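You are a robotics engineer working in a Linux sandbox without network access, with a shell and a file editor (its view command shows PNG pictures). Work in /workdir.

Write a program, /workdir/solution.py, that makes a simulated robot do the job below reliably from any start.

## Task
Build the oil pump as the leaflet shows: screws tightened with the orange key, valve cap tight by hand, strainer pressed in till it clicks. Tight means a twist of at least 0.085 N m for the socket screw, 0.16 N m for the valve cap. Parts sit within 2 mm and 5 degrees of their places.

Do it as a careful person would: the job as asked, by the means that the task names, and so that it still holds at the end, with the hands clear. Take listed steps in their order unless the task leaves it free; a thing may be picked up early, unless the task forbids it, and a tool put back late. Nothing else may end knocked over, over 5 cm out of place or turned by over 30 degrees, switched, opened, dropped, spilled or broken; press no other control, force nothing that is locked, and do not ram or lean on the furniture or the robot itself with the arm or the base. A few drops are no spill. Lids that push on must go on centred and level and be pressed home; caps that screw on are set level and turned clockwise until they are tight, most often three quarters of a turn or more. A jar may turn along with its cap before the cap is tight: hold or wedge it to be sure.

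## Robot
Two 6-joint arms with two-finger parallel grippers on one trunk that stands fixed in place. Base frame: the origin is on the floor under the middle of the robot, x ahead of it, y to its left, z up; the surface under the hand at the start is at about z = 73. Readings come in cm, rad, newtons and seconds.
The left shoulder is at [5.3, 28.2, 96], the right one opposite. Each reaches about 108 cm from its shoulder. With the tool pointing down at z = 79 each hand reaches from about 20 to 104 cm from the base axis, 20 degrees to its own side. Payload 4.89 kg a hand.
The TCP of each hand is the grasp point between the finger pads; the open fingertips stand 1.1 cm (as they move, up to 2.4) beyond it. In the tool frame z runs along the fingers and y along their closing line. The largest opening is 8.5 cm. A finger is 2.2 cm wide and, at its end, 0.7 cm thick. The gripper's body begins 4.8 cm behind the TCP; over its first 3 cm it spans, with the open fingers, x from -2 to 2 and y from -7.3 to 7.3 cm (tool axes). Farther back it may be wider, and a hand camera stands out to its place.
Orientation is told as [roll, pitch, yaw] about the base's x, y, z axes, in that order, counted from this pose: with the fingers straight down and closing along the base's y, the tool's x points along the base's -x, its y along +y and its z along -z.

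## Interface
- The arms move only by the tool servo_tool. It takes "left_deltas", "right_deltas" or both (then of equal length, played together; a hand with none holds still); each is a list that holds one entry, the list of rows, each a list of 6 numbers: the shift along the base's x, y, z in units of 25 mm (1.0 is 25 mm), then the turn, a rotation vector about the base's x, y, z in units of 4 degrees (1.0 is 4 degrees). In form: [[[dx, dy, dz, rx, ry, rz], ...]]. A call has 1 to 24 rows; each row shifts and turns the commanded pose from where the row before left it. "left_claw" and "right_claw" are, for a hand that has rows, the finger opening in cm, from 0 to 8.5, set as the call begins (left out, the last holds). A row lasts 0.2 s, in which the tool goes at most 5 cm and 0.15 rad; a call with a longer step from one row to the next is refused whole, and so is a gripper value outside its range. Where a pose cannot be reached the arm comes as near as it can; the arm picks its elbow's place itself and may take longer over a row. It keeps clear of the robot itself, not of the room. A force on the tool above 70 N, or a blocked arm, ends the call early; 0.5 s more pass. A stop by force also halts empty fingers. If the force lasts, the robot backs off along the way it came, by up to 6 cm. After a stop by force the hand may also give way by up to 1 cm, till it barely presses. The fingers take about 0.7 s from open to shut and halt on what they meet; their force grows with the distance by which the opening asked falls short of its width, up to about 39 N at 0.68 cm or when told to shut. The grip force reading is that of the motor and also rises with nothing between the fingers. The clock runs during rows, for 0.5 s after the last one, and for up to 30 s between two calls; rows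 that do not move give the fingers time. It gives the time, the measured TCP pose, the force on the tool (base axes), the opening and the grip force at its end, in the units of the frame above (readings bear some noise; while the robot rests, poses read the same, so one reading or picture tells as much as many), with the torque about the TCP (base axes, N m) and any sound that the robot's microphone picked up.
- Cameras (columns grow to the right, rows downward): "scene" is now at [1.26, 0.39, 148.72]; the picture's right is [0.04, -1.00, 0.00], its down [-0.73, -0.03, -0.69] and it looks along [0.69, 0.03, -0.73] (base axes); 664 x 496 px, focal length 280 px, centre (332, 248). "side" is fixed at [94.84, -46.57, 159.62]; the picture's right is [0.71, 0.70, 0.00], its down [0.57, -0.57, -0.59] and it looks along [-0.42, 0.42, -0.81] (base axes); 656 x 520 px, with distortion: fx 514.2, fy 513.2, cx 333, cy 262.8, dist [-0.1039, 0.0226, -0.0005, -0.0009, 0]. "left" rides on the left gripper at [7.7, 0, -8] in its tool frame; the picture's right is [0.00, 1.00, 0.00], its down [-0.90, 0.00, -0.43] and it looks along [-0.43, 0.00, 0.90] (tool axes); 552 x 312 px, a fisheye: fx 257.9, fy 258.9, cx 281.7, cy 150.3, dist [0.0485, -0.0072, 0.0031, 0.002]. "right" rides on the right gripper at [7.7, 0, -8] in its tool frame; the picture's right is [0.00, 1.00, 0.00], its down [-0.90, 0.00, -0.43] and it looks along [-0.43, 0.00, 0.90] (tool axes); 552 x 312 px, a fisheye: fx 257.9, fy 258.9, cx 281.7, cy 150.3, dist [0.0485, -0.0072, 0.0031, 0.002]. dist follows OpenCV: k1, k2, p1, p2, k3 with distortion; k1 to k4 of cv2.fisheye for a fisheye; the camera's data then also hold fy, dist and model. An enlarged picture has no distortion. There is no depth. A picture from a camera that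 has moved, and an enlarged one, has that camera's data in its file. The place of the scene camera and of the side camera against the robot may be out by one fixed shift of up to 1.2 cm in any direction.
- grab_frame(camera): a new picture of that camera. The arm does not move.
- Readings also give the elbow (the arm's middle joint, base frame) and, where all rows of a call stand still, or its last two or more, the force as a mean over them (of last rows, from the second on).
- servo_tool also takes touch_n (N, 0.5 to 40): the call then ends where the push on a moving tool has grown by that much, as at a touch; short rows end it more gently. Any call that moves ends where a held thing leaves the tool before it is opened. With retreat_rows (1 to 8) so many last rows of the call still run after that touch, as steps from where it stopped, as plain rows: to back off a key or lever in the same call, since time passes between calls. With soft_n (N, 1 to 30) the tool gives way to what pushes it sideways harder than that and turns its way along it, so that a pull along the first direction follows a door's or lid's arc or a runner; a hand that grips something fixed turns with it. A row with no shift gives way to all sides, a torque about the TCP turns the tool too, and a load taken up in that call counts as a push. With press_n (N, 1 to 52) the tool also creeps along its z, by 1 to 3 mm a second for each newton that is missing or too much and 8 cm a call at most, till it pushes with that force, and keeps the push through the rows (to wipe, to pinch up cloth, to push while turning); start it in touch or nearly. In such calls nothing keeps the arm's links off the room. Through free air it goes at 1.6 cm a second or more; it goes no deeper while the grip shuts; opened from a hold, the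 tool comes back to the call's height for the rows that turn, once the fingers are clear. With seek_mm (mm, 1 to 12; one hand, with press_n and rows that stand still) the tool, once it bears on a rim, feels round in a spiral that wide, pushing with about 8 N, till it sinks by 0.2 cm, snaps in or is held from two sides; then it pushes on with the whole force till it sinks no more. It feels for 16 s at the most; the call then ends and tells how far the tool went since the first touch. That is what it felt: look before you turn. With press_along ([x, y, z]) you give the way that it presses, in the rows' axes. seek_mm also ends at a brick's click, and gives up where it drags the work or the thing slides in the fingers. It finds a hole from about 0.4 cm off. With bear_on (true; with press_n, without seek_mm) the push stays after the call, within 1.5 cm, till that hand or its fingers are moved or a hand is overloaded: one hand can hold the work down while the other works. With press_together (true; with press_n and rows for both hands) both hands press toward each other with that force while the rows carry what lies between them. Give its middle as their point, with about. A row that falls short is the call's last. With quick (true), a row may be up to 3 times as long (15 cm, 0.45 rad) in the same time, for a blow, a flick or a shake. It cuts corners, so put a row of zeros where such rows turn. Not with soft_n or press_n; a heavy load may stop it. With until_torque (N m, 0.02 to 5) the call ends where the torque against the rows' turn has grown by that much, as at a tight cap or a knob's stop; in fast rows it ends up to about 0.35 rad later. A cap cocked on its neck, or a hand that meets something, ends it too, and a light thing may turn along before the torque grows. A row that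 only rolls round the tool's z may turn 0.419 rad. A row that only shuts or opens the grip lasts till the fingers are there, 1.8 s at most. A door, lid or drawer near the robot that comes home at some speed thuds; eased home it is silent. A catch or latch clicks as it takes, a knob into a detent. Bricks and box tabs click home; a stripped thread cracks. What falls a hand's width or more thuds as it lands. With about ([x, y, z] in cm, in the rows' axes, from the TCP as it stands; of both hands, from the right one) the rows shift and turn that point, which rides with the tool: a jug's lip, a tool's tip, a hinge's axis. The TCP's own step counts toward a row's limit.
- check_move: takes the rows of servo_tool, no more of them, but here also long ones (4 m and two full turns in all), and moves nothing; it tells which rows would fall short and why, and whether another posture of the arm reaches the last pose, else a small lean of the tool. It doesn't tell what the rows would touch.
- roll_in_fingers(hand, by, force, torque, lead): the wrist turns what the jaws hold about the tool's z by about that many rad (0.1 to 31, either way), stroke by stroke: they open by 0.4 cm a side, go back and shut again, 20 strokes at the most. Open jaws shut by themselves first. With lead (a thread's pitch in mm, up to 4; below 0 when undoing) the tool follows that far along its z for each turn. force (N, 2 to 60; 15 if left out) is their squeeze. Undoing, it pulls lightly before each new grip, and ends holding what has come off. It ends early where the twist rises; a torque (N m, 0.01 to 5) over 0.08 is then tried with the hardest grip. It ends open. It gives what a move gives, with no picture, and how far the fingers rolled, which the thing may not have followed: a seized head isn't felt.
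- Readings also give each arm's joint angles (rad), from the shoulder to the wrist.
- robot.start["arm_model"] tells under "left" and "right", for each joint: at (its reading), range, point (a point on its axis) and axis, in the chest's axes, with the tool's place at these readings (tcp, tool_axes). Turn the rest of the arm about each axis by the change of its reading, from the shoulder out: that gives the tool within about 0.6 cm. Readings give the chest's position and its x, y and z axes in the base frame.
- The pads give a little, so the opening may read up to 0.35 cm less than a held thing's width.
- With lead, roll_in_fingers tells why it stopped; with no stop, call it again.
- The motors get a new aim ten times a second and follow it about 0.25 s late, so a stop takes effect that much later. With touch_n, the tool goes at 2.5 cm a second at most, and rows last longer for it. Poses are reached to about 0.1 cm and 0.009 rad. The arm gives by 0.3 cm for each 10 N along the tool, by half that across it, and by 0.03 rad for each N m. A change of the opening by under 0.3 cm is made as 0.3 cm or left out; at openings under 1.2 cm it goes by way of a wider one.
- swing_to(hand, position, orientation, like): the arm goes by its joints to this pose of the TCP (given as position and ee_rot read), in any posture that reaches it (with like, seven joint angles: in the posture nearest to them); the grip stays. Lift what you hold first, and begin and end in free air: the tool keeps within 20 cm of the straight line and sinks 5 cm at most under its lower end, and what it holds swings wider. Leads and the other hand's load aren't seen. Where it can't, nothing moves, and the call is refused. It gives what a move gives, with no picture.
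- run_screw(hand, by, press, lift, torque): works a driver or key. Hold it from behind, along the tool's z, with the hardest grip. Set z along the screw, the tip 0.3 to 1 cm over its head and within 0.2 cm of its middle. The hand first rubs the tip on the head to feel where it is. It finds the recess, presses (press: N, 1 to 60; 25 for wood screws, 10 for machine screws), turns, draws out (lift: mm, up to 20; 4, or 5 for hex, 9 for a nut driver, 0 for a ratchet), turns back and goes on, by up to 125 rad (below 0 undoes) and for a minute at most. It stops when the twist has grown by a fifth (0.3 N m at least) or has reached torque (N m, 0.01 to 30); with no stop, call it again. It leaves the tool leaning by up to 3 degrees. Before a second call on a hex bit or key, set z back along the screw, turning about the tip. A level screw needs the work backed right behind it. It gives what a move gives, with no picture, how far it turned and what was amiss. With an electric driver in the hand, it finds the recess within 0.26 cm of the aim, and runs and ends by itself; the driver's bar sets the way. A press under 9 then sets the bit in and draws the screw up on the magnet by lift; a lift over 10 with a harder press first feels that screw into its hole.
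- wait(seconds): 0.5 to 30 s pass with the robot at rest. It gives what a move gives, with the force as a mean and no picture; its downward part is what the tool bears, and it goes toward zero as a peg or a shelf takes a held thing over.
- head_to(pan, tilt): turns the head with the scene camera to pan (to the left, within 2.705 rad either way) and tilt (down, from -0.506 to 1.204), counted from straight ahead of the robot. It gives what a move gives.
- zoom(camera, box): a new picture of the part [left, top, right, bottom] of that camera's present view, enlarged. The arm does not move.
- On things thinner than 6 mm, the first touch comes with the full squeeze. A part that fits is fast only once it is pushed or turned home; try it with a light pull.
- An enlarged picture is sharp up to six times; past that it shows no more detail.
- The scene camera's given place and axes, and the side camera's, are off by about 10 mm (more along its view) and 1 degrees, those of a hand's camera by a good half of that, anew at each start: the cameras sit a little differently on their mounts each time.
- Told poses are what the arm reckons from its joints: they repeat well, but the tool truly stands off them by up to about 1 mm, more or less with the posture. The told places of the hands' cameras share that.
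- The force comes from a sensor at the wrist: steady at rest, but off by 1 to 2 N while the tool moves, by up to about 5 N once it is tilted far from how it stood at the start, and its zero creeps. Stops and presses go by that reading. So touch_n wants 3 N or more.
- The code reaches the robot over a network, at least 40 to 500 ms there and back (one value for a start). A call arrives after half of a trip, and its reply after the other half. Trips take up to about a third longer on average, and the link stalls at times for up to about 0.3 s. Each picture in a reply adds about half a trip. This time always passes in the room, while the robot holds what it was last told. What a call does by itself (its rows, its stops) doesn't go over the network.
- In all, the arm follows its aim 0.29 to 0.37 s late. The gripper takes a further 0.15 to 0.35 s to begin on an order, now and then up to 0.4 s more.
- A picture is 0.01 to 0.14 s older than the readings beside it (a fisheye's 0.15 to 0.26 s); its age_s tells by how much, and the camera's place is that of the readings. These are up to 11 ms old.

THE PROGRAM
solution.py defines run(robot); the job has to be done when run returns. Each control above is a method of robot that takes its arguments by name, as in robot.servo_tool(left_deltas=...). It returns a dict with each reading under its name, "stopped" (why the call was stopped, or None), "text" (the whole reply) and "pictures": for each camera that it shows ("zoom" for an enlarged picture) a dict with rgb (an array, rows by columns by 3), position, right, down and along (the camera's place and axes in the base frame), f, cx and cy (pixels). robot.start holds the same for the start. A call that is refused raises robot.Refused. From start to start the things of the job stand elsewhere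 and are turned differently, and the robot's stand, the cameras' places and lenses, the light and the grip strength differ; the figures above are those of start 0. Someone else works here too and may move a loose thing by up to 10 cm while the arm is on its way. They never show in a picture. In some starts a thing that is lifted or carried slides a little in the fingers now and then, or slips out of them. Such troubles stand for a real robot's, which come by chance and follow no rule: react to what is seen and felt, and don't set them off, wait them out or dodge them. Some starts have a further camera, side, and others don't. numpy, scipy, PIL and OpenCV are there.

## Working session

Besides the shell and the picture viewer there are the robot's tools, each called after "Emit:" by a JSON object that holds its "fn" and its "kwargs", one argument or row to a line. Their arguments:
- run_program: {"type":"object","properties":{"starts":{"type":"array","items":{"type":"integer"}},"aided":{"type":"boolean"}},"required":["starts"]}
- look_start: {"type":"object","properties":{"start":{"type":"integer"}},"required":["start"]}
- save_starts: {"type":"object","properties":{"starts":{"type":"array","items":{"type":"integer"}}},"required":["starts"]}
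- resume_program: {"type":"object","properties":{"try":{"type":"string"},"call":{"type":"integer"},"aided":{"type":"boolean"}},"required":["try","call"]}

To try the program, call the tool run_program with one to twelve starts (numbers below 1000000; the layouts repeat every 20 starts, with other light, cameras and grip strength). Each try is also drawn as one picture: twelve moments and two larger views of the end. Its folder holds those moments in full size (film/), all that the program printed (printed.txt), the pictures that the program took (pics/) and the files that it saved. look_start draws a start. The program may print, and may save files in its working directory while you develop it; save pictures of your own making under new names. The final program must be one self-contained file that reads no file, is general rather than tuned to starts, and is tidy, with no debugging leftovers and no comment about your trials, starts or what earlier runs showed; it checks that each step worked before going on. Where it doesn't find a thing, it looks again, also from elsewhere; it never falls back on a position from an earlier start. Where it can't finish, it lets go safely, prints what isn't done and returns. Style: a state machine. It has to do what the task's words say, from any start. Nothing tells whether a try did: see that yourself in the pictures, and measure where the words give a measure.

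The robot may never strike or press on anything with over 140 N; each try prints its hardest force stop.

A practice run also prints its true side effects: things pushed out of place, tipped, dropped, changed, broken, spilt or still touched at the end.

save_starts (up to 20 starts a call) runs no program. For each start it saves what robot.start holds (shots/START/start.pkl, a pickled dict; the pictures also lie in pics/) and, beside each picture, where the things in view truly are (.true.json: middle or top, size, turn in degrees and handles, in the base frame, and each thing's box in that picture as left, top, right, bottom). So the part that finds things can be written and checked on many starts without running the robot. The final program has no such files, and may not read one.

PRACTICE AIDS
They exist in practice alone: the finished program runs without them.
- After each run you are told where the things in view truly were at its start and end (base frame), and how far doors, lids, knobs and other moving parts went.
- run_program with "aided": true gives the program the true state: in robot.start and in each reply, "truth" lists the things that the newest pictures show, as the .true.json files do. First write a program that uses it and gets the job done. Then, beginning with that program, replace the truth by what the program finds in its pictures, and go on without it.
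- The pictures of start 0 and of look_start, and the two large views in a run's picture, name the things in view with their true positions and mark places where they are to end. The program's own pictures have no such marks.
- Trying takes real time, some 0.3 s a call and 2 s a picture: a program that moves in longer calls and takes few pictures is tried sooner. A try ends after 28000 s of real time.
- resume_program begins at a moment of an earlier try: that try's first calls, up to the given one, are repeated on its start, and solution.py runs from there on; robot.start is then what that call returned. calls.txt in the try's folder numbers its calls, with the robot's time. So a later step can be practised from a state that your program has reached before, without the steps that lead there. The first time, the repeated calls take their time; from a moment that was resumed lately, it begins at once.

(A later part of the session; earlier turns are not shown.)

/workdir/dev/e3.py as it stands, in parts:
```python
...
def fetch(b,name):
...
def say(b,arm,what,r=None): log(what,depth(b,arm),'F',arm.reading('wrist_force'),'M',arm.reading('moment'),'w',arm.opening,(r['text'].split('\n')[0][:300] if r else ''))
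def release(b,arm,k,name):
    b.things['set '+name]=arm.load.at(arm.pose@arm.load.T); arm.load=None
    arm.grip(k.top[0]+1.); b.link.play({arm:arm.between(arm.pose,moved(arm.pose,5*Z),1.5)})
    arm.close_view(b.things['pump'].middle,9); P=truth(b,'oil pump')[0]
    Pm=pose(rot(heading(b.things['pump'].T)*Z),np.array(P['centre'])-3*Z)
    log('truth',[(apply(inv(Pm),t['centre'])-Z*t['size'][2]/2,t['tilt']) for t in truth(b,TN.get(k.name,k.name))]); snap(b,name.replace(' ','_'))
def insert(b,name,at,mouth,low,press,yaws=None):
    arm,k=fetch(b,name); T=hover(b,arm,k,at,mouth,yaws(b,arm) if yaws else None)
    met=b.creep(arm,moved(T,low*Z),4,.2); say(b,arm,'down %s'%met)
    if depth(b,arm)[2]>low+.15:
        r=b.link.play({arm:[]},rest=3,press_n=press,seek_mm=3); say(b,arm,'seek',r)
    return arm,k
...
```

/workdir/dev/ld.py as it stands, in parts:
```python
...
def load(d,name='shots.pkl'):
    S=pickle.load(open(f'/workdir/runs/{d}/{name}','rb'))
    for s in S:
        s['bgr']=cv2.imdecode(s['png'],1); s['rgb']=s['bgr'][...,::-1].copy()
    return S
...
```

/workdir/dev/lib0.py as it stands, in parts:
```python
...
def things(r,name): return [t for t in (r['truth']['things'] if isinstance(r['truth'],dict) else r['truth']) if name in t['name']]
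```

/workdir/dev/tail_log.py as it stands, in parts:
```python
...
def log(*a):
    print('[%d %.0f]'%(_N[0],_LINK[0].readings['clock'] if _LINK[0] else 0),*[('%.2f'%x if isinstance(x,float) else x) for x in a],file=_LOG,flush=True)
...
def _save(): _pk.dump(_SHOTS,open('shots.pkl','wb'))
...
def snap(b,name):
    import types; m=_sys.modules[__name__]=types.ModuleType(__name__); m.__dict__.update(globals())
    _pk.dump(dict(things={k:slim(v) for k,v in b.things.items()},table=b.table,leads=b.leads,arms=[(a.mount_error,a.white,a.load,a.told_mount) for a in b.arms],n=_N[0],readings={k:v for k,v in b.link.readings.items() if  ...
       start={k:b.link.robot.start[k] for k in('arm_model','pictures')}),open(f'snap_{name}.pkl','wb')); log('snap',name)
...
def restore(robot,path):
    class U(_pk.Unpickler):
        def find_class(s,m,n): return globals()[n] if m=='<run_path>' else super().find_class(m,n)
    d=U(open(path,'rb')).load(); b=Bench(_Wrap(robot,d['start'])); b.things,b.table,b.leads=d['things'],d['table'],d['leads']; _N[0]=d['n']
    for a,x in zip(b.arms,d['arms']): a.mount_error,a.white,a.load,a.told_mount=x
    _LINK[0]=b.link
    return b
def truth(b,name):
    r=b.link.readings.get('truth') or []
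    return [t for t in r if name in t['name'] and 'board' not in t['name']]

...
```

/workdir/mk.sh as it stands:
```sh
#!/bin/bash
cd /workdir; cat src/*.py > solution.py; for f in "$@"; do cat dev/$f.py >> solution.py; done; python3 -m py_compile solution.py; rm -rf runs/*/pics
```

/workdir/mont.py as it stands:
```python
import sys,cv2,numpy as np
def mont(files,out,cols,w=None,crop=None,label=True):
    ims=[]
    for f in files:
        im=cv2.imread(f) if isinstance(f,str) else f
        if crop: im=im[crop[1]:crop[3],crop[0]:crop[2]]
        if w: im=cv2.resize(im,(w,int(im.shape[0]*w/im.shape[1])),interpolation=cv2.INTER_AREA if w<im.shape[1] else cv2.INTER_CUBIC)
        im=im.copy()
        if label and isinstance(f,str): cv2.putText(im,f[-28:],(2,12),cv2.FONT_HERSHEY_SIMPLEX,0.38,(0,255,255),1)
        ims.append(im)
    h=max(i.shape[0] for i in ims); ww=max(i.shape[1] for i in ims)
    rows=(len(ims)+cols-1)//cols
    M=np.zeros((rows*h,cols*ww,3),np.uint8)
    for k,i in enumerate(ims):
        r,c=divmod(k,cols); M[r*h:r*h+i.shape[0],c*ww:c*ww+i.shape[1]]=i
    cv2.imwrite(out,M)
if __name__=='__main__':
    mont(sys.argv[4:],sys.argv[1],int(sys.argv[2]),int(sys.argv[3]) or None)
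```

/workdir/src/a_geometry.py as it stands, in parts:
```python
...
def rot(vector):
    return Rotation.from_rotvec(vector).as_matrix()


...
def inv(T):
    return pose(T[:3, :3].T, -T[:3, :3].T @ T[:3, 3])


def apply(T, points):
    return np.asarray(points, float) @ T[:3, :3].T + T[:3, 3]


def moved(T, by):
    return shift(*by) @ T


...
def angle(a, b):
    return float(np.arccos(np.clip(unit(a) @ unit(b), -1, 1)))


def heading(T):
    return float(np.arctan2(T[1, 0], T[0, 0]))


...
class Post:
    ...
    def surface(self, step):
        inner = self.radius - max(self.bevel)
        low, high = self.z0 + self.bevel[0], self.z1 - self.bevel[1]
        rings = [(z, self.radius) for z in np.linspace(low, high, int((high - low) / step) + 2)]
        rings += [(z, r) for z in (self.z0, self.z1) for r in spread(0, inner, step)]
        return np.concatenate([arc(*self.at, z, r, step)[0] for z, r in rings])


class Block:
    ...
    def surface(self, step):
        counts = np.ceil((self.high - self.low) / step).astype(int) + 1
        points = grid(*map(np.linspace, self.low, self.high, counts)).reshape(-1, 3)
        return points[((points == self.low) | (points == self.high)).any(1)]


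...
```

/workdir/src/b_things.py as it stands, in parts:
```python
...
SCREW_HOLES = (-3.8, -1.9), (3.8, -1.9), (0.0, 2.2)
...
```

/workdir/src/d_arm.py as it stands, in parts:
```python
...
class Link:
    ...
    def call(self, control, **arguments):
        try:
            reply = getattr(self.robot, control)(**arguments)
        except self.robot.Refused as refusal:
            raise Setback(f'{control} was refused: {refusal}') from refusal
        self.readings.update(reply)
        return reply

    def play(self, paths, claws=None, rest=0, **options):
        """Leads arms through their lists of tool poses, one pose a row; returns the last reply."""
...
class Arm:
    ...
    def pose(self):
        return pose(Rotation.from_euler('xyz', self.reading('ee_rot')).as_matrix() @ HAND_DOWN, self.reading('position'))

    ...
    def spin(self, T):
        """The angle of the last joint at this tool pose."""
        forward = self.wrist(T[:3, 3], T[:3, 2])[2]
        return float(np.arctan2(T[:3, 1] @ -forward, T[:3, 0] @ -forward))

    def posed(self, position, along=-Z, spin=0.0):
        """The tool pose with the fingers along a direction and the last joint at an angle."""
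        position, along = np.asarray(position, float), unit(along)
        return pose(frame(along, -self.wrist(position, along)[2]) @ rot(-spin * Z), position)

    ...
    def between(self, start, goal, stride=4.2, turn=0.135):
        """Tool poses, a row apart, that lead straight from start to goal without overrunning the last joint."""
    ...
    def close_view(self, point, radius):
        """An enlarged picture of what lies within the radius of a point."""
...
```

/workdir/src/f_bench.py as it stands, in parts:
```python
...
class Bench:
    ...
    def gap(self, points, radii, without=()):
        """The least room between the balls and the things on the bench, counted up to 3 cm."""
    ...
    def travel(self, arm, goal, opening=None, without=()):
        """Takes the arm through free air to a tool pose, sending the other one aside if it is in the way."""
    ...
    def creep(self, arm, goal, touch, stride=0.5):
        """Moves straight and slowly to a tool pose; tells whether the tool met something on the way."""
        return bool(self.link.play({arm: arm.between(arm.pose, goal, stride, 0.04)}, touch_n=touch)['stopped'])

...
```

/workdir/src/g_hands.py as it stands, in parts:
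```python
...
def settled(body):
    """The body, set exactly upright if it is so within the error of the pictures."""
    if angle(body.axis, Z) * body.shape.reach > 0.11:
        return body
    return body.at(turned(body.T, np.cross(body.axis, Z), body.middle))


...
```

```bash
cd /workdir && cat src/g_hands.py dev/tail_log.py dev/e3.py dev/core.py tab.py
```

```text
# ------------------------------------------------------------------ handling

class Kind:
    """A kind of part.

    blob: the stuff and radius by which it shows from afar. top: the width, and the height of the
    fingertips on the part, for a grip along its axis. flank: the width, and the stretch of the
    part, for a grip from the side that leaves the top free for the other hand.
    """

    def __init__(self, name, shape, side, blob, top, flank=None):
        self.name, self.shape, self.side, self.blob, self.top, self.flank = name, shape, side, blob, top, flank

    def top_grip(self, spin, short=0.0):
        """The tool's pose in the part's frame."""
        width, tips = self.top
        return pose(rot(spin * Z) @ HAND_DOWN, (tips + short + fingertip(width)) * Z)

    def flank_grip(self, slant, depth, roll, camera):
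        """The tool's pose in the part's frame, with the pads' corner so deep past the axis."""
        width, _, limit = self.flank
        ahead, upward = np.array([-np.sin(slant), 0, np.cos(slant)]), np.array([np.cos(slant), 0, np.sin(slant)])
        height = limit - depth * (ahead + upward)[2] + min(0, (1.3 + depth) * ahead[2])
        tcp = height * Z - (fingertip(width) - depth) * ahead - (PAD_HALF_WIDTH - depth) * upward
        return pose(rot(roll * Z)) @ pose(frame(ahead, camera * upward), tcp)


KINDS = {kind.name: kind for kind in (
    Kind('cover', COVER, 'right', ('green', 3.2), (5.6, 0.12)),
    Kind('cap', CAP, 'left', ('brass', 1.5), (3.0, 1.3), (3.0, 0.0, 1.05)),
    Kind('strainer', STRAINER, 'left', ('grey', 1.9), (4.2, 2.65), (2.0, 1.2, 2.25)),
    Kind('short gear', SHORT_GEAR, 'left', ('grey', 1.6), (1.2, 2.85), (3.3, 1.1, 2.45)),
    Kind('long gear', LONG_GEAR, 'left', ('grey', 1.6), (1.2, 4.2), (3.3, 1.1, 2.9)),
    Kind('spring', SPRING, 'left', ('red', 0.7), (1.06, 2.1), (1.06, 0.0, 1.8)),
    Kind('plunger', PLUNGER, 'left', ('steel', 0.6), (0.6, 3.2), (1.2, 0.1, 1.8)),
    Kind('pin', PIN, 'right', ('brass', 0.55), (0.8, 1.5), (0.8, 0.1, 1.2)),
    Kind('screw', SCREW, 'right', ('black', 0.55), (1.0, 1.36), (0.58, 0.08, 1.1)),
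    Kind('key', KEY, 'right', ('orange', 1.2), (1.6, 8.3)))}


class Grip:
    """A way to take a part: the tool's pose in its frame, the widths to come with and to end at, and its worth."""

    def __init__(self, G, opening, width, worth, style):
        self.G, self.opening, self.width, self.worth, self.style = G, opening, width, worth, style


def grips(kind, body):
    """The ways to take a part, whatever stands around it."""
    upright = body.T[2, :3]
    spins = spread(0, 2 * np.pi, 0.18) if kind.shape.round else (0, np.pi)
    width = kind.top[0]
    if upright[2] > 0.4:
        for spin, (play, cost), short in itertools.product(spins, ((1.3, 0), (0.6, 0.3)), (0, 0.2)):
            yield Grip(kind.top_grip(spin, short), width + play, width, 3 - cost - 2 * short, 'top')
    if kind.flank and upright[2] < 0.9:
        width, low, _ = kind.flank
        for slant, depth, roll, camera, (play, cost) in itertools.product(
                np.radians([90, 101, 112, 78, 62, 45]), (1.0, 0.6, 0.44, 0.32, 0.22),
                spread(0, 2 * np.pi, 0.25), (-1, 1), ((1.1, 0), (0.6, 0.3))):
            G = kind.flank_grip(slant, depth, roll - 0.12 + np.arctan2(upright[1], upright[0]), camera)
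            line = apply(inv(G), spread(low, kind.flank[2], 0.05)[:, None] * Z)
            held = 0.05 * np.sum((np.abs(line[:, 0]) < PAD_HALF_WIDTH - 0.05) & (line[:, 2] < fingertip(width) - 0.1))
            lean = angle(G[:3, 2], -upright)
            if held > 0.4 and lean < 1.15:
                worth = min(held, 1) + 1.5 * min(depth, 0.3 + 0.2 * width) - 0.6 * abs(slant - np.pi / 2) - 0.3 * lean - 0.1 * camera - cost
                yield Grip(G, width + play, width, worth, 'flank')


def best_grip(bench, arm, kind, body, name, shun=()):
    """The grip with the most worth and room, or None."""
    best, most = None, -np.inf
    for grip in sorted(grips(kind, body), key=lambda grip: -grip.worth):
        if grip.worth + 2 < most:
            break
        T = body.T @ grip.G
        score = grip.worth - 0.08 * abs(arm.spin(T))
        score -= sum(np.linalg.norm(rotvec(T[:3, :3].T @ other[:3, :3])) < 0.15 for other in shun) * 0.7
        points, radii = hand_balls(round(grip.width + 0.25, 1))
        if score + 2 < most or (body.distance(apply(T, points)) - radii).min() < 0:
            continue

        def room(back, opening):
            return bench.room(arm, T @ shift(z=-back), opening, [name], alone=True)

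        if room(0, grip.width) < 0.02 or room(0, grip.opening) < 0.02 or room(2, grip.opening) < 0.2:
            continue
        score += 3 * min(room(0.25, grip.opening), 0.3) + 1.5 * min(room(0.6, grip.opening), 0.6)
        score += 0.2 * min(room(3.5, grip.opening), 1)
        if len(bench.leads):
            score -= 1.5 * (hand_shape(grip.opening).distance(apply(inv(T), bench.leads)).min() < 0.1)
        if score > most:
            best, most = grip, score
    return best


def settled(body):
    """The body, set exactly upright if it is so within the error of the pictures."""
    if angle(body.axis, Z) * body.shape.reach > 0.11:
        return body
    return body.at(turned(body.T, np.cross(body.axis, Z), body.middle))


def take(bench, arm, kind, name, views, shun):
    """Picks a part up; returns the grip."""
    body = bench.things[name]
    grip = best_grip(bench, arm, kind, body, name, shun)
    if grip is None:
        return None
    bench.travel(arm, body.T @ grip.G @ shift(z=-3.5), grip.opening)
    view = arm.close_view(body.middle, 1.5 * body.shape.reach)
    seen, agree = fit(body, [view, view, *views], 0.15, give=(0.2, 0.2, 0.2, 0.03, 0.03, 0.03))
    log('take', grip.style, grip.opening, 'refit', seen.middle - body.middle, agree, fit(seen, [view], 0.05)[1])
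    if fit(seen, [view], 0.05)[1] < 0.2:
        return None
    body = settled(seen)
    T = body.T @ grip.G
    shun.append(T)
    bench.creep(arm, T @ shift(z=-0.4), 5)
    met = bench.creep(arm, T, 3, 0.1)
    log('down', met, apply(inv(T), arm.pose[:3, 3]))
    arm.grip(0)
    log('width', arm.opening, arm.reading('finger_force'), arm.reading('wrist_force'))
    arm.load = body.at(inv(arm.pose) @ body.T)
    del bench.things[name]
    bench.link.play({arm: arm.between(arm.pose, moved(arm.pose, 3 * unit(Z - T[:3, 2])), 1.0)})
    log('lifted', arm.opening, arm.reading('wrist_force'))
    return grip


def hand_over(bench, giver, kind):
    """Passes a part, held by its flank, to the other hand, which takes it by its top; returns that arm."""
    taker, load = bench.other(giver), giver.load
    width = kind.top[0]
    opening = width + 1.1
    boards = bench.things['cover board'].T[0, 3]
    plans = []
    for rise, azimuth, lean, twist in itertools.product((7, 12), (1.57, 1.25, 1.0), (0.8, 0.6, 1.0, 1.2), (0, 0.3, -0.3)):
        along = bearing(-giver.sign * azimuth, np.pi - lean)
        toward = frame(along, Z) @ rot(twist * Z)
        axes = toward @ frame(Z, load.axis).T
        place = np.array([max(boards - 26, 40), bench.things['pump'].T[1, 3] * 0.5, TABLE_TOP + rise])
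        A = pose(axes, place - axes @ load.middle)
        if bench.room(giver, A, alone=True) < 1.5:
            continue
        part = A @ load.T
        for quarter, (play, cost) in itertools.product(range(4), ((1.1, 0), (0.6, 0.3))):
            across = inv(load.T)[:3, 1]
            G = kind.top_grip(np.arctan2(across[1], across[0]) + quarter * np.pi / 2)
            B = part @ G
            between = bench.room_between(taker, B, A, width + play)
            if between > 0.05 and min(bench.room(taker, B @ shift(z=-back), width + play, alone=True) for back in (0, 10)) > 1.5:
                cost += 0.03 * rise + 0.5 * (quarter % 2) + abs(twist) + abs(azimuth - 1.57) * 0.3 + abs(lean - 0.8)
                plans.append((cost + 0.05 * abs(taker.spin(B)) - 2 * min(between, 0.25), A, G, width + play, between))
        if len(plans) > 10:
            break
    if not plans:
        raise Setback('the hands cannot meet')
    _, A, G, opening, between = min(plans, key=lambda plan: plan[0])
    bench.travel(giver, A)
    part = load.at(giver.pose @ load.T)
    fingers = [Body(hand_shape(giver.opening, False), giver.pose)]
    views = []
    for x, y, z in ((-1, -5, -9), (-1, 5, -9), (-7, 0, -10)):
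        T = part.T @ G @ shift(x, y, z)
        if bench.room(taker, T, max(opening, 4)) > 1:
            bench.travel(taker, T, max(opening, 4))
            views.append(taker.close_view(part.middle, 2 + part.shape.reach))
    seen, agree = fit(part, views, 0.35, fingers, give=(0.3, 0.15, 0.3, 0.02, 0.15, 0.02), axes=giver.pose[:3, :3])
    log('handover', between, opening, 'seen', (seen.middle - part.middle) @ giver.pose[:3, :3], np.degrees(angle(seen.axis, part.axis)), agree)
    bench.travel(taker, seen.T @ G @ shift(z=-2.5), opening)
    views.append(taker.close_view(part.middle, 2 + part.shape.reach))
    part, agree = fit(seen, views, 0.1, fingers, give=(0.2, 0.2, 0.2, 0.02, 0.05, 0.02), axes=giver.pose[:3, :3])
    log('again', (part.middle - seen.middle) @ giver.pose[:3, :3], agree)
    B = part.T @ G
    met = bench.creep(taker, B, 4, 0.3)
    log('in', met, apply(inv(B), taker.pose[:3, 3]))
    taker.grip(0)
    log('width', taker.opening, taker.reading('wrist_force'), giver.reading('wrist_force'))
    taker.load = part.at(inv(taker.pose) @ part.T)
    giver.grip(giver.opening + 1.2)
    giver.load = None
    bench.link.play({giver: giver.between(giver.pose, giver.pose @ shift(z=-5), 1.5)})
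    bench.rest(giver)
    return taker


# ---- development only
import pickle as _pk, time as _time, sys as _sys, traceback as _tb
np.set_printoptions(precision=2,suppress=True,linewidth=170)
_SHOTS=[]; _TAG=['']; _LOG=open('log.txt','w'); _N=[0]; _LINK=[None]
def log(*a):
    print('[%d %.0f]'%(_N[0],_LINK[0].readings['clock'] if _LINK[0] else 0),*[('%.2f'%x if isinstance(x,float) else x) for x in a],file=_LOG,flush=True)
_pic=Arm.picture
def _picture(self,reply,name):
    p=reply['pictures'][name]
    d={k:v for k,v in p.items() if k!='rgb'}
    d.update(png=cv2.imencode('.jpg',p['rgb'][...,::-1],[cv2.IMWRITE_JPEG_QUALITY,97,cv2.IMWRITE_JPEG_SAMPLING_FACTOR,cv2.IMWRITE_JPEG_SAMPLING_FACTOR_444])[1],tag=_TAG[0],side=self.side,pose=self.pose,opening=self.opening,call=_N[0],white=self.white,
             truth=reply.get('truth'),mount_error=self.mount_error.copy(),clock=self.link.readings['clock'],load=self.load and self.load.T,
             readings={k:v for k,v in self.link.readings.items() if k.startswith(('left_','right_'))})
    _SHOTS.append(d)
    return _pic(self,reply,name)
Arm.picture=_picture
_call=Link.call
_CALLS=open('replies.txt','w')
def _c(self,control,**a):
    _LINK[0]=self
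    r=_call(self,control,**a); _N[0]+=1
    print('---',_N[0],_TAG[0],control,{k:(len(v[0]) if 'deltas' in k else v) for k,v in a.items()},'\n',r['text'],file=_CALLS,flush=True)
    return r
Link.call=_c
def _save(): _pk.dump(_SHOTS,open('shots.pkl','wb'))
def slim(x):
    s=copy.copy(x.shape); s._edges,s._surface,s._looks=None,{},{}; return Body(s,x.T)
def snap(b,name):
    import types; m=_sys.modules[__name__]=types.ModuleType(__name__); m.__dict__.update(globals())
    _pk.dump(dict(things={k:slim(v) for k,v in b.things.items()},table=b.table,leads=b.leads,arms=[(a.mount_error,a.white,a.load,a.told_mount) for a in b.arms],n=_N[0],readings={k:v for k,v in b.link.readings.items() if k!='pictures'},
       start={k:b.link.robot.start[k] for k in('arm_model','pictures')}),open(f'snap_{name}.pkl','wb')); log('snap',name)
class _Wrap:
    def __init__(s,r,st): s._r=r; s.start={**r.start,**st}
    def __getattr__(s,n): return getattr(s._r,n)
def restore(robot,path):
    class U(_pk.Unpickler):
        def find_class(s,m,n): return globals()[n] if m=='<run_path>' else super().find_class(m,n)
    d=U(open(path,'rb')).load(); b=Bench(_Wrap(robot,d['start'])); b.things,b.table,b.leads=d['things'],d['table'],d['leads']; _N[0]=d['n']
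    for a,x in zip(b.arms,d['arms']): a.mount_error,a.white,a.load,a.told_mount=x
    _LINK[0]=b.link
    return b
def truth(b,name):
    r=b.link.readings.get('truth') or []
    return [t for t in r if name in t['name'] and 'board' not in t['name']]

_route=Bench.route
def _r(self,arm,start,goal,without=()):
    p=_route(self,arm,start,goal,without)
    if p is None:
        def who(T):
            out={n:round(self.room(arm,T,without=[m for m in self.things if m!=n],alone=True),2) for n in self.things}
            return {n:v for n,v in out.items() if v<1.5}, round(self.room_between(arm,T,self.other(arm).pose),2), round(arm.spin(T),2)
        log('NO ROUTE',arm.side,start[:3,3],start[:3,2],who(start),goal[:3,3],goal[:3,2],who(goal))
    return p
Bench.route=_r
TN={'long gear':'long','short gear':'short','cap':'valve cap'}
def setup(robot):
    b=Bench(robot); L,R=b.arms
    _TAG[0]='overview'; V=b.overview(); T0={}
    b.chart(V)
    for i,a in enumerate(b.arms):
        _TAG[0]='calib'; b.rest(b.other(a)); e=b.calibrate(a); V[i]=V[i].corrected(e); log(a.side,e[:3,3],b.things['pump'].T[:3,3],np.degrees(heading(b.things['pump'].T)))
    b.chart(V)
    for s in _SHOTS:
        for t in s['truth']: T0[t['name'],tuple(t['centre'])]=t
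    for n,k in KINDS.items():
        for i,t in enumerate([t for t in T0.values() if TN.get(n,n) in t['name'] and 'board' not in t['name']]):
            A=rot(np.radians(t['yaw'])*Z); b.things[f'{n} {i}']=Body(k.shape,pose(A,t['centre']-A@k.shape.middle))
    log(list(b.things)); return b
def fetch(b,name):
    k=KINDS[name[:-2]]; arm=b.left if k.side=='left' else b.right; _TAG[0]=name; log('==',name)
    body=b.things[name]; V=b.close_looks(arm,body,body.shape.reach+2)
    e,seen=recognise(k.shape,V,body.middle,.6,TABLE_TOP,blockers=[b.things['cover board']] if name[:3]=='key' else ())
    log('seen',e,seen.middle-body.middle,np.degrees(angle(seen.axis,Z))); b.things[name]=settled(seen)
    g=take(b,arm,k,name,V,[])
    if g is None:
        b.travel(arm,b.facing(arm,body.middle,35,tilted())); arm.wide_view(); t=min(truth(b,TN.get(k.name,k.name)),key=lambda t:np.linalg.norm(t['centre']-body.middle))
        b.things[name]=body.at(moved(body.T,t['centre']-body.middle)); return fetch(b,name)
    if g.style=='flank': arm=hand_over(b,arm,k)
    return arm,k
def hover(b,arm,k,at,mouth,yaws=None):
    """returns the tool pose with the part's origin at pump (at, 0)"""
    def tool(yaw):
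        A=tilted(yaw); ld=arm.load
        A=rot(np.cross(A@ld.axis,Z))@A
        return pose(A,apply(b.things['pump'].T,(*at,0))-A@ld.T[:3,3])
    yaw=max(yaws if yaws is not None else spread(-1.6,1.6,.2),key=lambda y:min(b.room(arm,moved(tool(y),(mouth-.8)*Z),k.top[0]+1,loaded=False,alone=True),1.)-.1*abs(y))
    b.travel(arm,moved(tool(yaw),(mouth+(1.2 if k.name!='cover' else 4.5))*Z))
    for i in range(2):
        v=arm.close_view(apply(arm.pose@arm.load.T,(0,0,k.shape.high[2]*.3)),k.shape.reach+1.5); w=arm.close_view(b.things['pump'].middle,9)
        held=arm.load.at(arm.pose@arm.load.T); other=[x for n,x in b.things.items() if n.startswith('set')]
        p,a=fit(b.things['pump'],[w],.25,[held]+other,give=(.3,.3,.03,1e-4,1e-4,.02))
        h,a2=fit(held,[v if k.name!='cover' else w],.3,give=(.2,.05,.1,.01,.03,.01),axes=arm.pose[:3,:3],about=np.array([0,0,k.top[1]+.4]))
        log('hover pump',p.T[:3,3]-b.things['pump'].T[:3,3],a,'held',(h.T[:3,3]-held.T[:3,3])@arm.pose[:3,:3],np.degrees(rotvec(h.T[:3,:3]@held.T[:3,:3].T))@arm.pose[:3,:3],a2)
        b.things['pump']=p; arm.load=h.at(inv(arm.pose)@h.T)
        if i==0: b.creep(arm,moved(tool(yaw),(mouth+(.7 if k.name!='cover' else 4.2))*Z),5)
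    return tool(yaw)
def depth(b,arm): return apply(inv(b.things['pump'].T),(arm.pose@arm.load.T)[:3,3])
def say(b,arm,what,r=None): log(what,depth(b,arm),'F',arm.reading('wrist_force'),'M',arm.reading('moment'),'w',arm.opening,(r['text'].split('\n')[0][:300] if r else ''))
def release(b,arm,k,name):
    b.things['set '+name]=arm.load.at(arm.pose@arm.load.T); arm.load=None
    arm.grip(k.top[0]+1.); b.link.play({arm:arm.between(arm.pose,moved(arm.pose,5*Z),1.5)})
    arm.close_view(b.things['pump'].middle,9); P=truth(b,'oil pump')[0]
    Pm=pose(rot(heading(b.things['pump'].T)*Z),np.array(P['centre'])-3*Z)
    log('truth',[(apply(inv(Pm),t['centre'])-Z*t['size'][2]/2,t['tilt']) for t in truth(b,TN.get(k.name,k.name))]); snap(b,name.replace(' ','_'))
def insert(b,name,at,mouth,low,press,yaws=None):
    arm,k=fetch(b,name); T=hover(b,arm,k,at,mouth,yaws(b,arm) if yaws else None)
    met=b.creep(arm,moved(T,low*Z),4,.2); say(b,arm,'down %s'%met)
    if depth(b,arm)[2]>low+.15:
        r=b.link.play({arm:[]},rest=3,press_n=press,seek_mm=3); say(b,arm,'seek',r)
    return arm,k
def run(robot):
    try:
        b=restore(robot,'/workdir/runs/007_start2/snap_long_gear_0.pkl')
        for name,at,mouth,low,press,yaws in (('short gear 0',GEAR_SEATS[1],4.6,1.9,8,None),
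                ('pin 0',PIN_HOLES[0],4.6,3.15,15,None),('pin 1',PIN_HOLES[1],4.6,3.15,15,None),
                ('cover 0',(0,0),4.6,4.4,15,lambda b,a:[(heading(b.things['pump'].T)-heading(pose(HAND_DOWN)@a.load.T)+np.pi)%(2*np.pi)-np.pi]),
                ('screw 0',SCREW_HOLES[0],5.4,4.15,5,None)):
            arm,k=insert(b,name,at,mouth,low,press,yaws); release(b,arm,k,name)
    except Exception: _tb.print_exc(limit=-2); snap(b,'crash')
    finally: _save()
import glob,pickle,sys,json,time
sys.path.insert(0,'/workdir'); sys.path.insert(0,'/workdir/dev')
for _f in sorted(glob.glob('/workdir/src/*.py')): exec(compile(open(_f).read(),_f,'exec'))
from mont import mont
np.set_printoptions(precision=3,suppress=True,linewidth=170)
STARTS=[0,1,2,3,4,6,7,9,12,13,16,17]
def gam(im,g=0.7): return (255*(im/255.)**g).astype(np.uint8)
def shots(run): return pickle.load(open(f'/workdir/runs/{run}/shots.pkl','rb'))
def view(s,err=None,white=None):
    rgb=cv2.imdecode(s['png'],1)[...,::-1].copy()
    err=s['mount_error'] if err is None else err
    return View(rgb,pose(frame(s['along'],s['right']),s['position'])@err,s['f'],(s['cx'],s['cy']),s.get('white',np.ones(3)) if white is None else white,s.get('dist'),Body(hand_shape(s['opening'],False),s['pose']))
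def draw(v,bodies,blockers=(),r=1.0,crop=None,size=None):
    im=gam(v.rgb[...,::-1]).copy()
    for b in bodies:
        p,t=v.outline(b,blockers)
        for u in v.project(apply(b.T,p)): cv2.circle(im,(int(u[0]*16),int(u[1]*16)),int(16*r),(255,0,255),-1,cv2.LINE_AA,4)
    if crop:
        b=bodies[0]; u=v.project(b.middle); h=crop*b.shape.reach*v.f/np.linalg.norm(b.middle-v.eye)
        n=size or 250; k=n/(2*h)
        im=cv2.warpAffine(im,np.array([[k,0,n/2-k*u[0]],[0,k,n/2-k*u[1]]]),(n,n),flags=cv2.INTER_AREA if k<1 else cv2.INTER_CUBIC)
    return im
def tpose(t):
    return pose(rot(np.radians(t['yaw'])*Z),np.array(t['centre'])-[0,0,t['size'][2]/2])
import json,glob,sys,pickle
for s in map(int,sys.argv[1:]):
    things={}
    for f in glob.glob(f'shots/{s}/pics/*.true.json'):
        for t in json.load(open(f))['things']:
            things[(t['name'],tuple(t['centre']))]=t
    st=pickle.load(open(f'shots/{s}/start.pkl','rb'))
    print('== start',s,st['left_position'],st['right_position'],st['chest position'],list(st['pictures']), st['head pan, tilt'])
    for k,t in sorted(things.items()):
        print('  %-26s'%t['name'],t['centre'],t.get('size'),t.get('yaw'),t.get('tilt'),{a:b for a,b in t.items() if a not in('name','centre','size','yaw','tilt','box','foot_top_z')} or '')
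```

```bash
cd /workdir && ls runs runs/010_start2 runs/010_start2/film; cat runs/010_start2/log.txt | tail -32; tail -8 runs/010_start2/calls.txt; python3 tab.py 2; df -h /workdir | tail -1
```

```text
runs:
002_start0
003_start0
003_start17
004_start0
004_start1
004_start12
004_start13
004_start16
004_start17
004_start2
004_start3
004_start4
004_start6
004_start7
004_start9
005_start2
006_start2
007_start2
008_start2
009_start2
010_start2

runs/010_start2:
calls.txt
film
film.png
log.txt
pics
printed.txt
replies.txt
shots.pkl
snap_cover_0.pkl
snap_pin_0.pkl
snap_pin_1.pkl
snap_screw_0.pkl
snap_short_gear_0.pkl
solution.py

runs/010_start2/film:
00_105s.png
01_119s.png
02_141s.png
03_158s.png
04_188s.png
05_211s.png
06_252s.png
07_282s.png
08_331s.png
09_368s.png
10_433s.png
11_464s.png
[189 320] down False [-0.02 -0.02 -0.04]
[190 323] width 5.61 26.6 [ 0.3  1.  -0.7]
[191 324] lifted 5.61 [-0.1  0.2 -2.1]
[191 324] NO ROUTE right [ 72.88 -10.52  79.33] [ 0.01 -0.19 -0.98] ({}, 3.0, 0.3) [62.87  4.42 84.4 ] [ 0.   -0.01 -1.  ] ({'set long gear 0': 0.68}, -8.01, -0.1)
[195 330] hover pump [ 0.04  0.01 -0.  ] 0.85 held [-0.02 -0.07 -0.04] [ 0.13  0.33 -0.09] 0.73
[198 332] hover pump [-0.01  0.02 -0.  ] 0.85 held [0.01 0.01 0.03] [-0.01  0.07  0.  ] 0.74
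[199 339] down True [-0.    0.01  4.57] F [ 0.  -0.8  0.4] M [0.11 0.01 0.01] w 5.61 
[200 349] seek [-0.    0.05  4.44] F [ 1.3 -1.3  0.8] M [ 0.03  0.02 -0.01] w 5.61 clock: 349.0
[203 352] truth [(array([-0.09,  0.04,  4.55]), 0)]
[203 352] snap cover_0
[203 352] == screw 0
[210 361] seen 0.82 [ 0.11  0.07 -0.17] 78.47
[212 368] == screw 0
[218 375] seen 0.89 [ 0.08  0.05 -0.16] 78.58
[220 382] == screw 0
[226 389] seen 0.84 [ 0.08  0.07 -0.09] 78.49
[228 396] == screw 0
[234 403] seen 0.81 [ 0.07  0.05 -0.07] 78.81
[237 410] take flank 1.68 refit [ 0.01 -0.02  0.04] 0.44 0.69
[239 414] down False [ 0.02  0.01 -0.02]
[240 416] width 0.48 23.6 [-1.1  0.8  0.3]
[241 417] lifted 0.48 [-1.4 -0.3 -0.7]
[249 429] handover 0.20 2.10 seen [-0.09 -0.02 -0.04] 0.81 0.55
[252 433] again [ 0.03 -0.01 -0.01] 0.54
[253 436] in False [-0.02 -0.08 -0.08]
[254 437] width 0.88 [ 1.4 -1.1  2.3] [-0.7 -1.3 -0.3]
[260 450] hover pump [-0.11  0.06  0.  ] 0.72 held [ 0.02 -0.02  0.02] [-0.   -0.26  0.  ] 0.49
[263 452] hover pump [ 0.01 -0.03  0.  ] 0.73 held [-0.03  0.01  0.  ] [-0.13 -0.47 -0.  ] 0.53
[264 455] down True [-3.79 -1.85  4.71] F [ 0.  -0.3  0.7] M [0.01 0.08 0.04] w 0.88 
[265 460] seek [-3.77 -1.86  4.7 ] F [0.4 0.1 1.3] M [0.04 0.   0.01] w 0.84 clock: 459.9
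[268 463] truth [(array([-3.84, -1.83,  4.55]), 0), (array([-13.39, -31.36,   0.35]), 79), (array([-18.97, -33.97,  -0.15]), 114)]
[268 463] snap screw_0
261 451.7 s servo_tool
262 452.1 s zoom
263 452.5 s zoom
264 455.3 s servo_tool
265 459.9 s servo_tool
266 461.3 s servo_tool
267 463.0 s servo_tool
268 463.3 s zoom
== start 2 [59.01, 30.8, 102.29] [54.61, -12.75, 105.41] [0.0, -0.01, 95.99] ['scene', 'right', 'left', 'side'] [-0.007, 0.86]
  locating pin               [59.8, -19.4, 75.1] [0.8, 0.8, 2.4] 145.0 0 
  locating pin               [82.1, -9.6, 75.1] [0.8, 0.8, 2.4] 84.0 0 
  long-shafted pump gear     [63.2, 43.4, 76.2] [3.5, 3.4, 6.4] 108.0 0 
  oil pump                   [62.8, 4.4, 76.0] [18.0, 11.0, 6.0] 23.0 0 
  oil strainer               [70.7, 40.5, 75.9] [4.2, 4.2, 4.0] 16.0 0 
  pump cover                 [72.8, -11.1, 74.8] [9.2, 5.6, 1.3] 35.0 11 
  pump gear parts board      [70.5, 30.0, 74.0] [25.0, 24.0, 1.9] -87.0 0 
  red test lead              [70.3, 50.0, 73.3] None None None {'corners': [[59.1, 51.8, 73.2], [59.1, 48.3, 73.2], [83.4, 48.0, 73.7], [83.4, 52.0, 73.7]], 'top_z': 73.7}
  relief plunger             [76.0, 29.5, 76.1] [1.2, 1.2, 4.4] 28.0 0 
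  relief spring              [79.6, 29.9, 75.5] [1.1, 1.1, 3.2] 165.0 0 
  short-shafted pump gear    [59.1, 31.1, 76.0] [3.5, 3.4, 4.2] -78.0 0 
  socket screw               [58.8, -34.3, 73.8] [1.0, 1.0, 1.9] 127.0 114 
  socket screw               [62.9, -29.7, 74.3] [1.0, 1.0, 1.9] 31.0 79 
  socket screw               [69.1, -22.7, 74.3] [1.0, 1.0, 1.9] -102.0 79 
  t-handled hex key          [75.2, -29.2, 79.0] [7.2, 1.6, 10.2] -89.0 0 
  valve cap                  [78.7, 35.0, 75.2] [3.0, 3.0, 2.6] 154.0 0 
/dev/vda        252G  2.0G   80G   3% /
```

View /workdir/start0/pics/000_side.png

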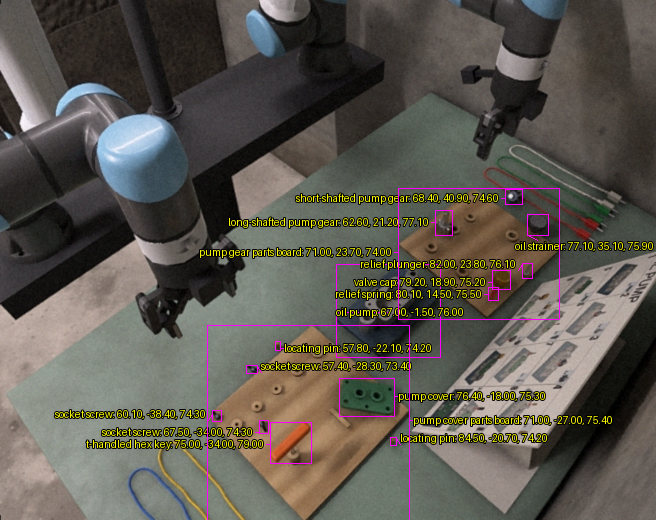

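```bash
cd /workdir && python3 - <<'E'
s=open('dev/e3.py').read()
s=s[:s.index('def run(robot)')]
s=s.replace("b.things[name]=settled(seen)\n","b.things[name]=grounded(b,settled(seen),name)\n")
s+='''
def grounded(b,body,name):
    pts=apply(body.T,body.shape.surface(.1)); g=b.gap(pts,np.zeros(len(pts)),[name]); log('gap',g)
    return body.at(moved(body.T,-g*Z)) if -.3<g<.15 else body
def full(b,arm,what,r):
    say(b,arm,what) if arm.load else log(what,arm.pose[:3,3])
    log('   ',[l for l in r['text'].split('\\n') if not l.startswith(('left_','right_','chest','head','clock'))][:8],r['stopped'])
def tr(b,arm,n):
    arm.close_view(b.things['pump'].middle,9); P=truth(b,'oil pump')[0]
    Pm=pose(rot(heading(b.things['pump'].T)*Z),np.array(P['centre'])-3*Z)
    log('truth',n,P['centre'],P['yaw'],[(apply(inv(Pm),t['centre'])-Z*t['size'][2]/2,t['tilt'],t['yaw']) for t in truth(b,n)])
'''
open('dev/e3lib.py','w').write(s)
open('dev/e4.py','w').write('''
def run(robot):
    try:
        b=restore(robot,'/workdir/runs/010_start2/snap_screw_0.pkl'); L,R=b.arms
        for name,at in (('screw 1',SCREW_HOLES[1]),('screw 2',SCREW_HOLES[2])):
            arm,k=insert(b,name,at,5.4,4.15,5); release(b,arm,k,name)
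        arm,k=fetch(b,'key 0'); home=arm.pose; log(arm.load.T)
        b.link.play({arm:arm.between(arm.pose,moved(arm.pose,4*Z),1.5)})
        snap(b,'key')
        for i,at in enumerate(SCREW_HOLES):
            T=arm.posed((60,0,90),-Z,0); T=pose(T[:3,:3],apply(b.things['pump'].T,(*at,4.55+1.9+.7))-T[:3,:3]@arm.load.T[:3,3])
            b.travel(arm,moved(T,3*Z)); b.creep(arm,T,4); arm.close_view(apply(b.things['pump'].T,(*at,6)),4); say(b,arm,'over')
            for j in range(3):
                r=b.link.call('run_screw',hand=arm.side,by=60,press=10,lift=5,torque=(.12,.15,.2)[i]); full(b,arm,'screw',r)
                log(np.degrees(angle(arm.pose[:3,2],-Z)),arm.spin(arm.pose),[k for k in r])
                break
            b.link.play({arm:[moved(arm.pose,z*Z) for z in (.3,.6,1,2,4)]}); tr(b,arm,'screw'); snap(b,'tight%d'%i)
    except Exception: _tb.print_exc(limit=-2); snap(b,'crash')
    finally: _save()
''')
E
./mk.sh tail_log e3lib e4
```

```text
(no output)
```

Emit:
{"fn": "resume_program", "kwargs": {
  "try": "010_start2",
  "call": 268,
  "aided": true
}}

```text
start 2: the simulator could not run this start; take another
```

```bash
cd /workdir && ls runs | tail -3; ls runs/011* 2>/dev/null; head -3 runs/010_start2/calls.txt; sed -n 56,62p runs/010_start2/calls.txt; cat runs/010_start2/printed.txt | head
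```

```text
009_start2
010_start2
011_start2
log.txt
pics
printed.txt
replies.txt
solution.py
1 1.6 s servo_tool
2 1.8 s grab_frame
3 2.2 s grab_frame
56 103.4 s servo_tool
57 105.0 s servo_tool
58 105.3 s zoom
59 107.7 s servo_tool
60 110.2 s servo_tool
61 110.5 s zoom
62 112.4 s servo_tool
```

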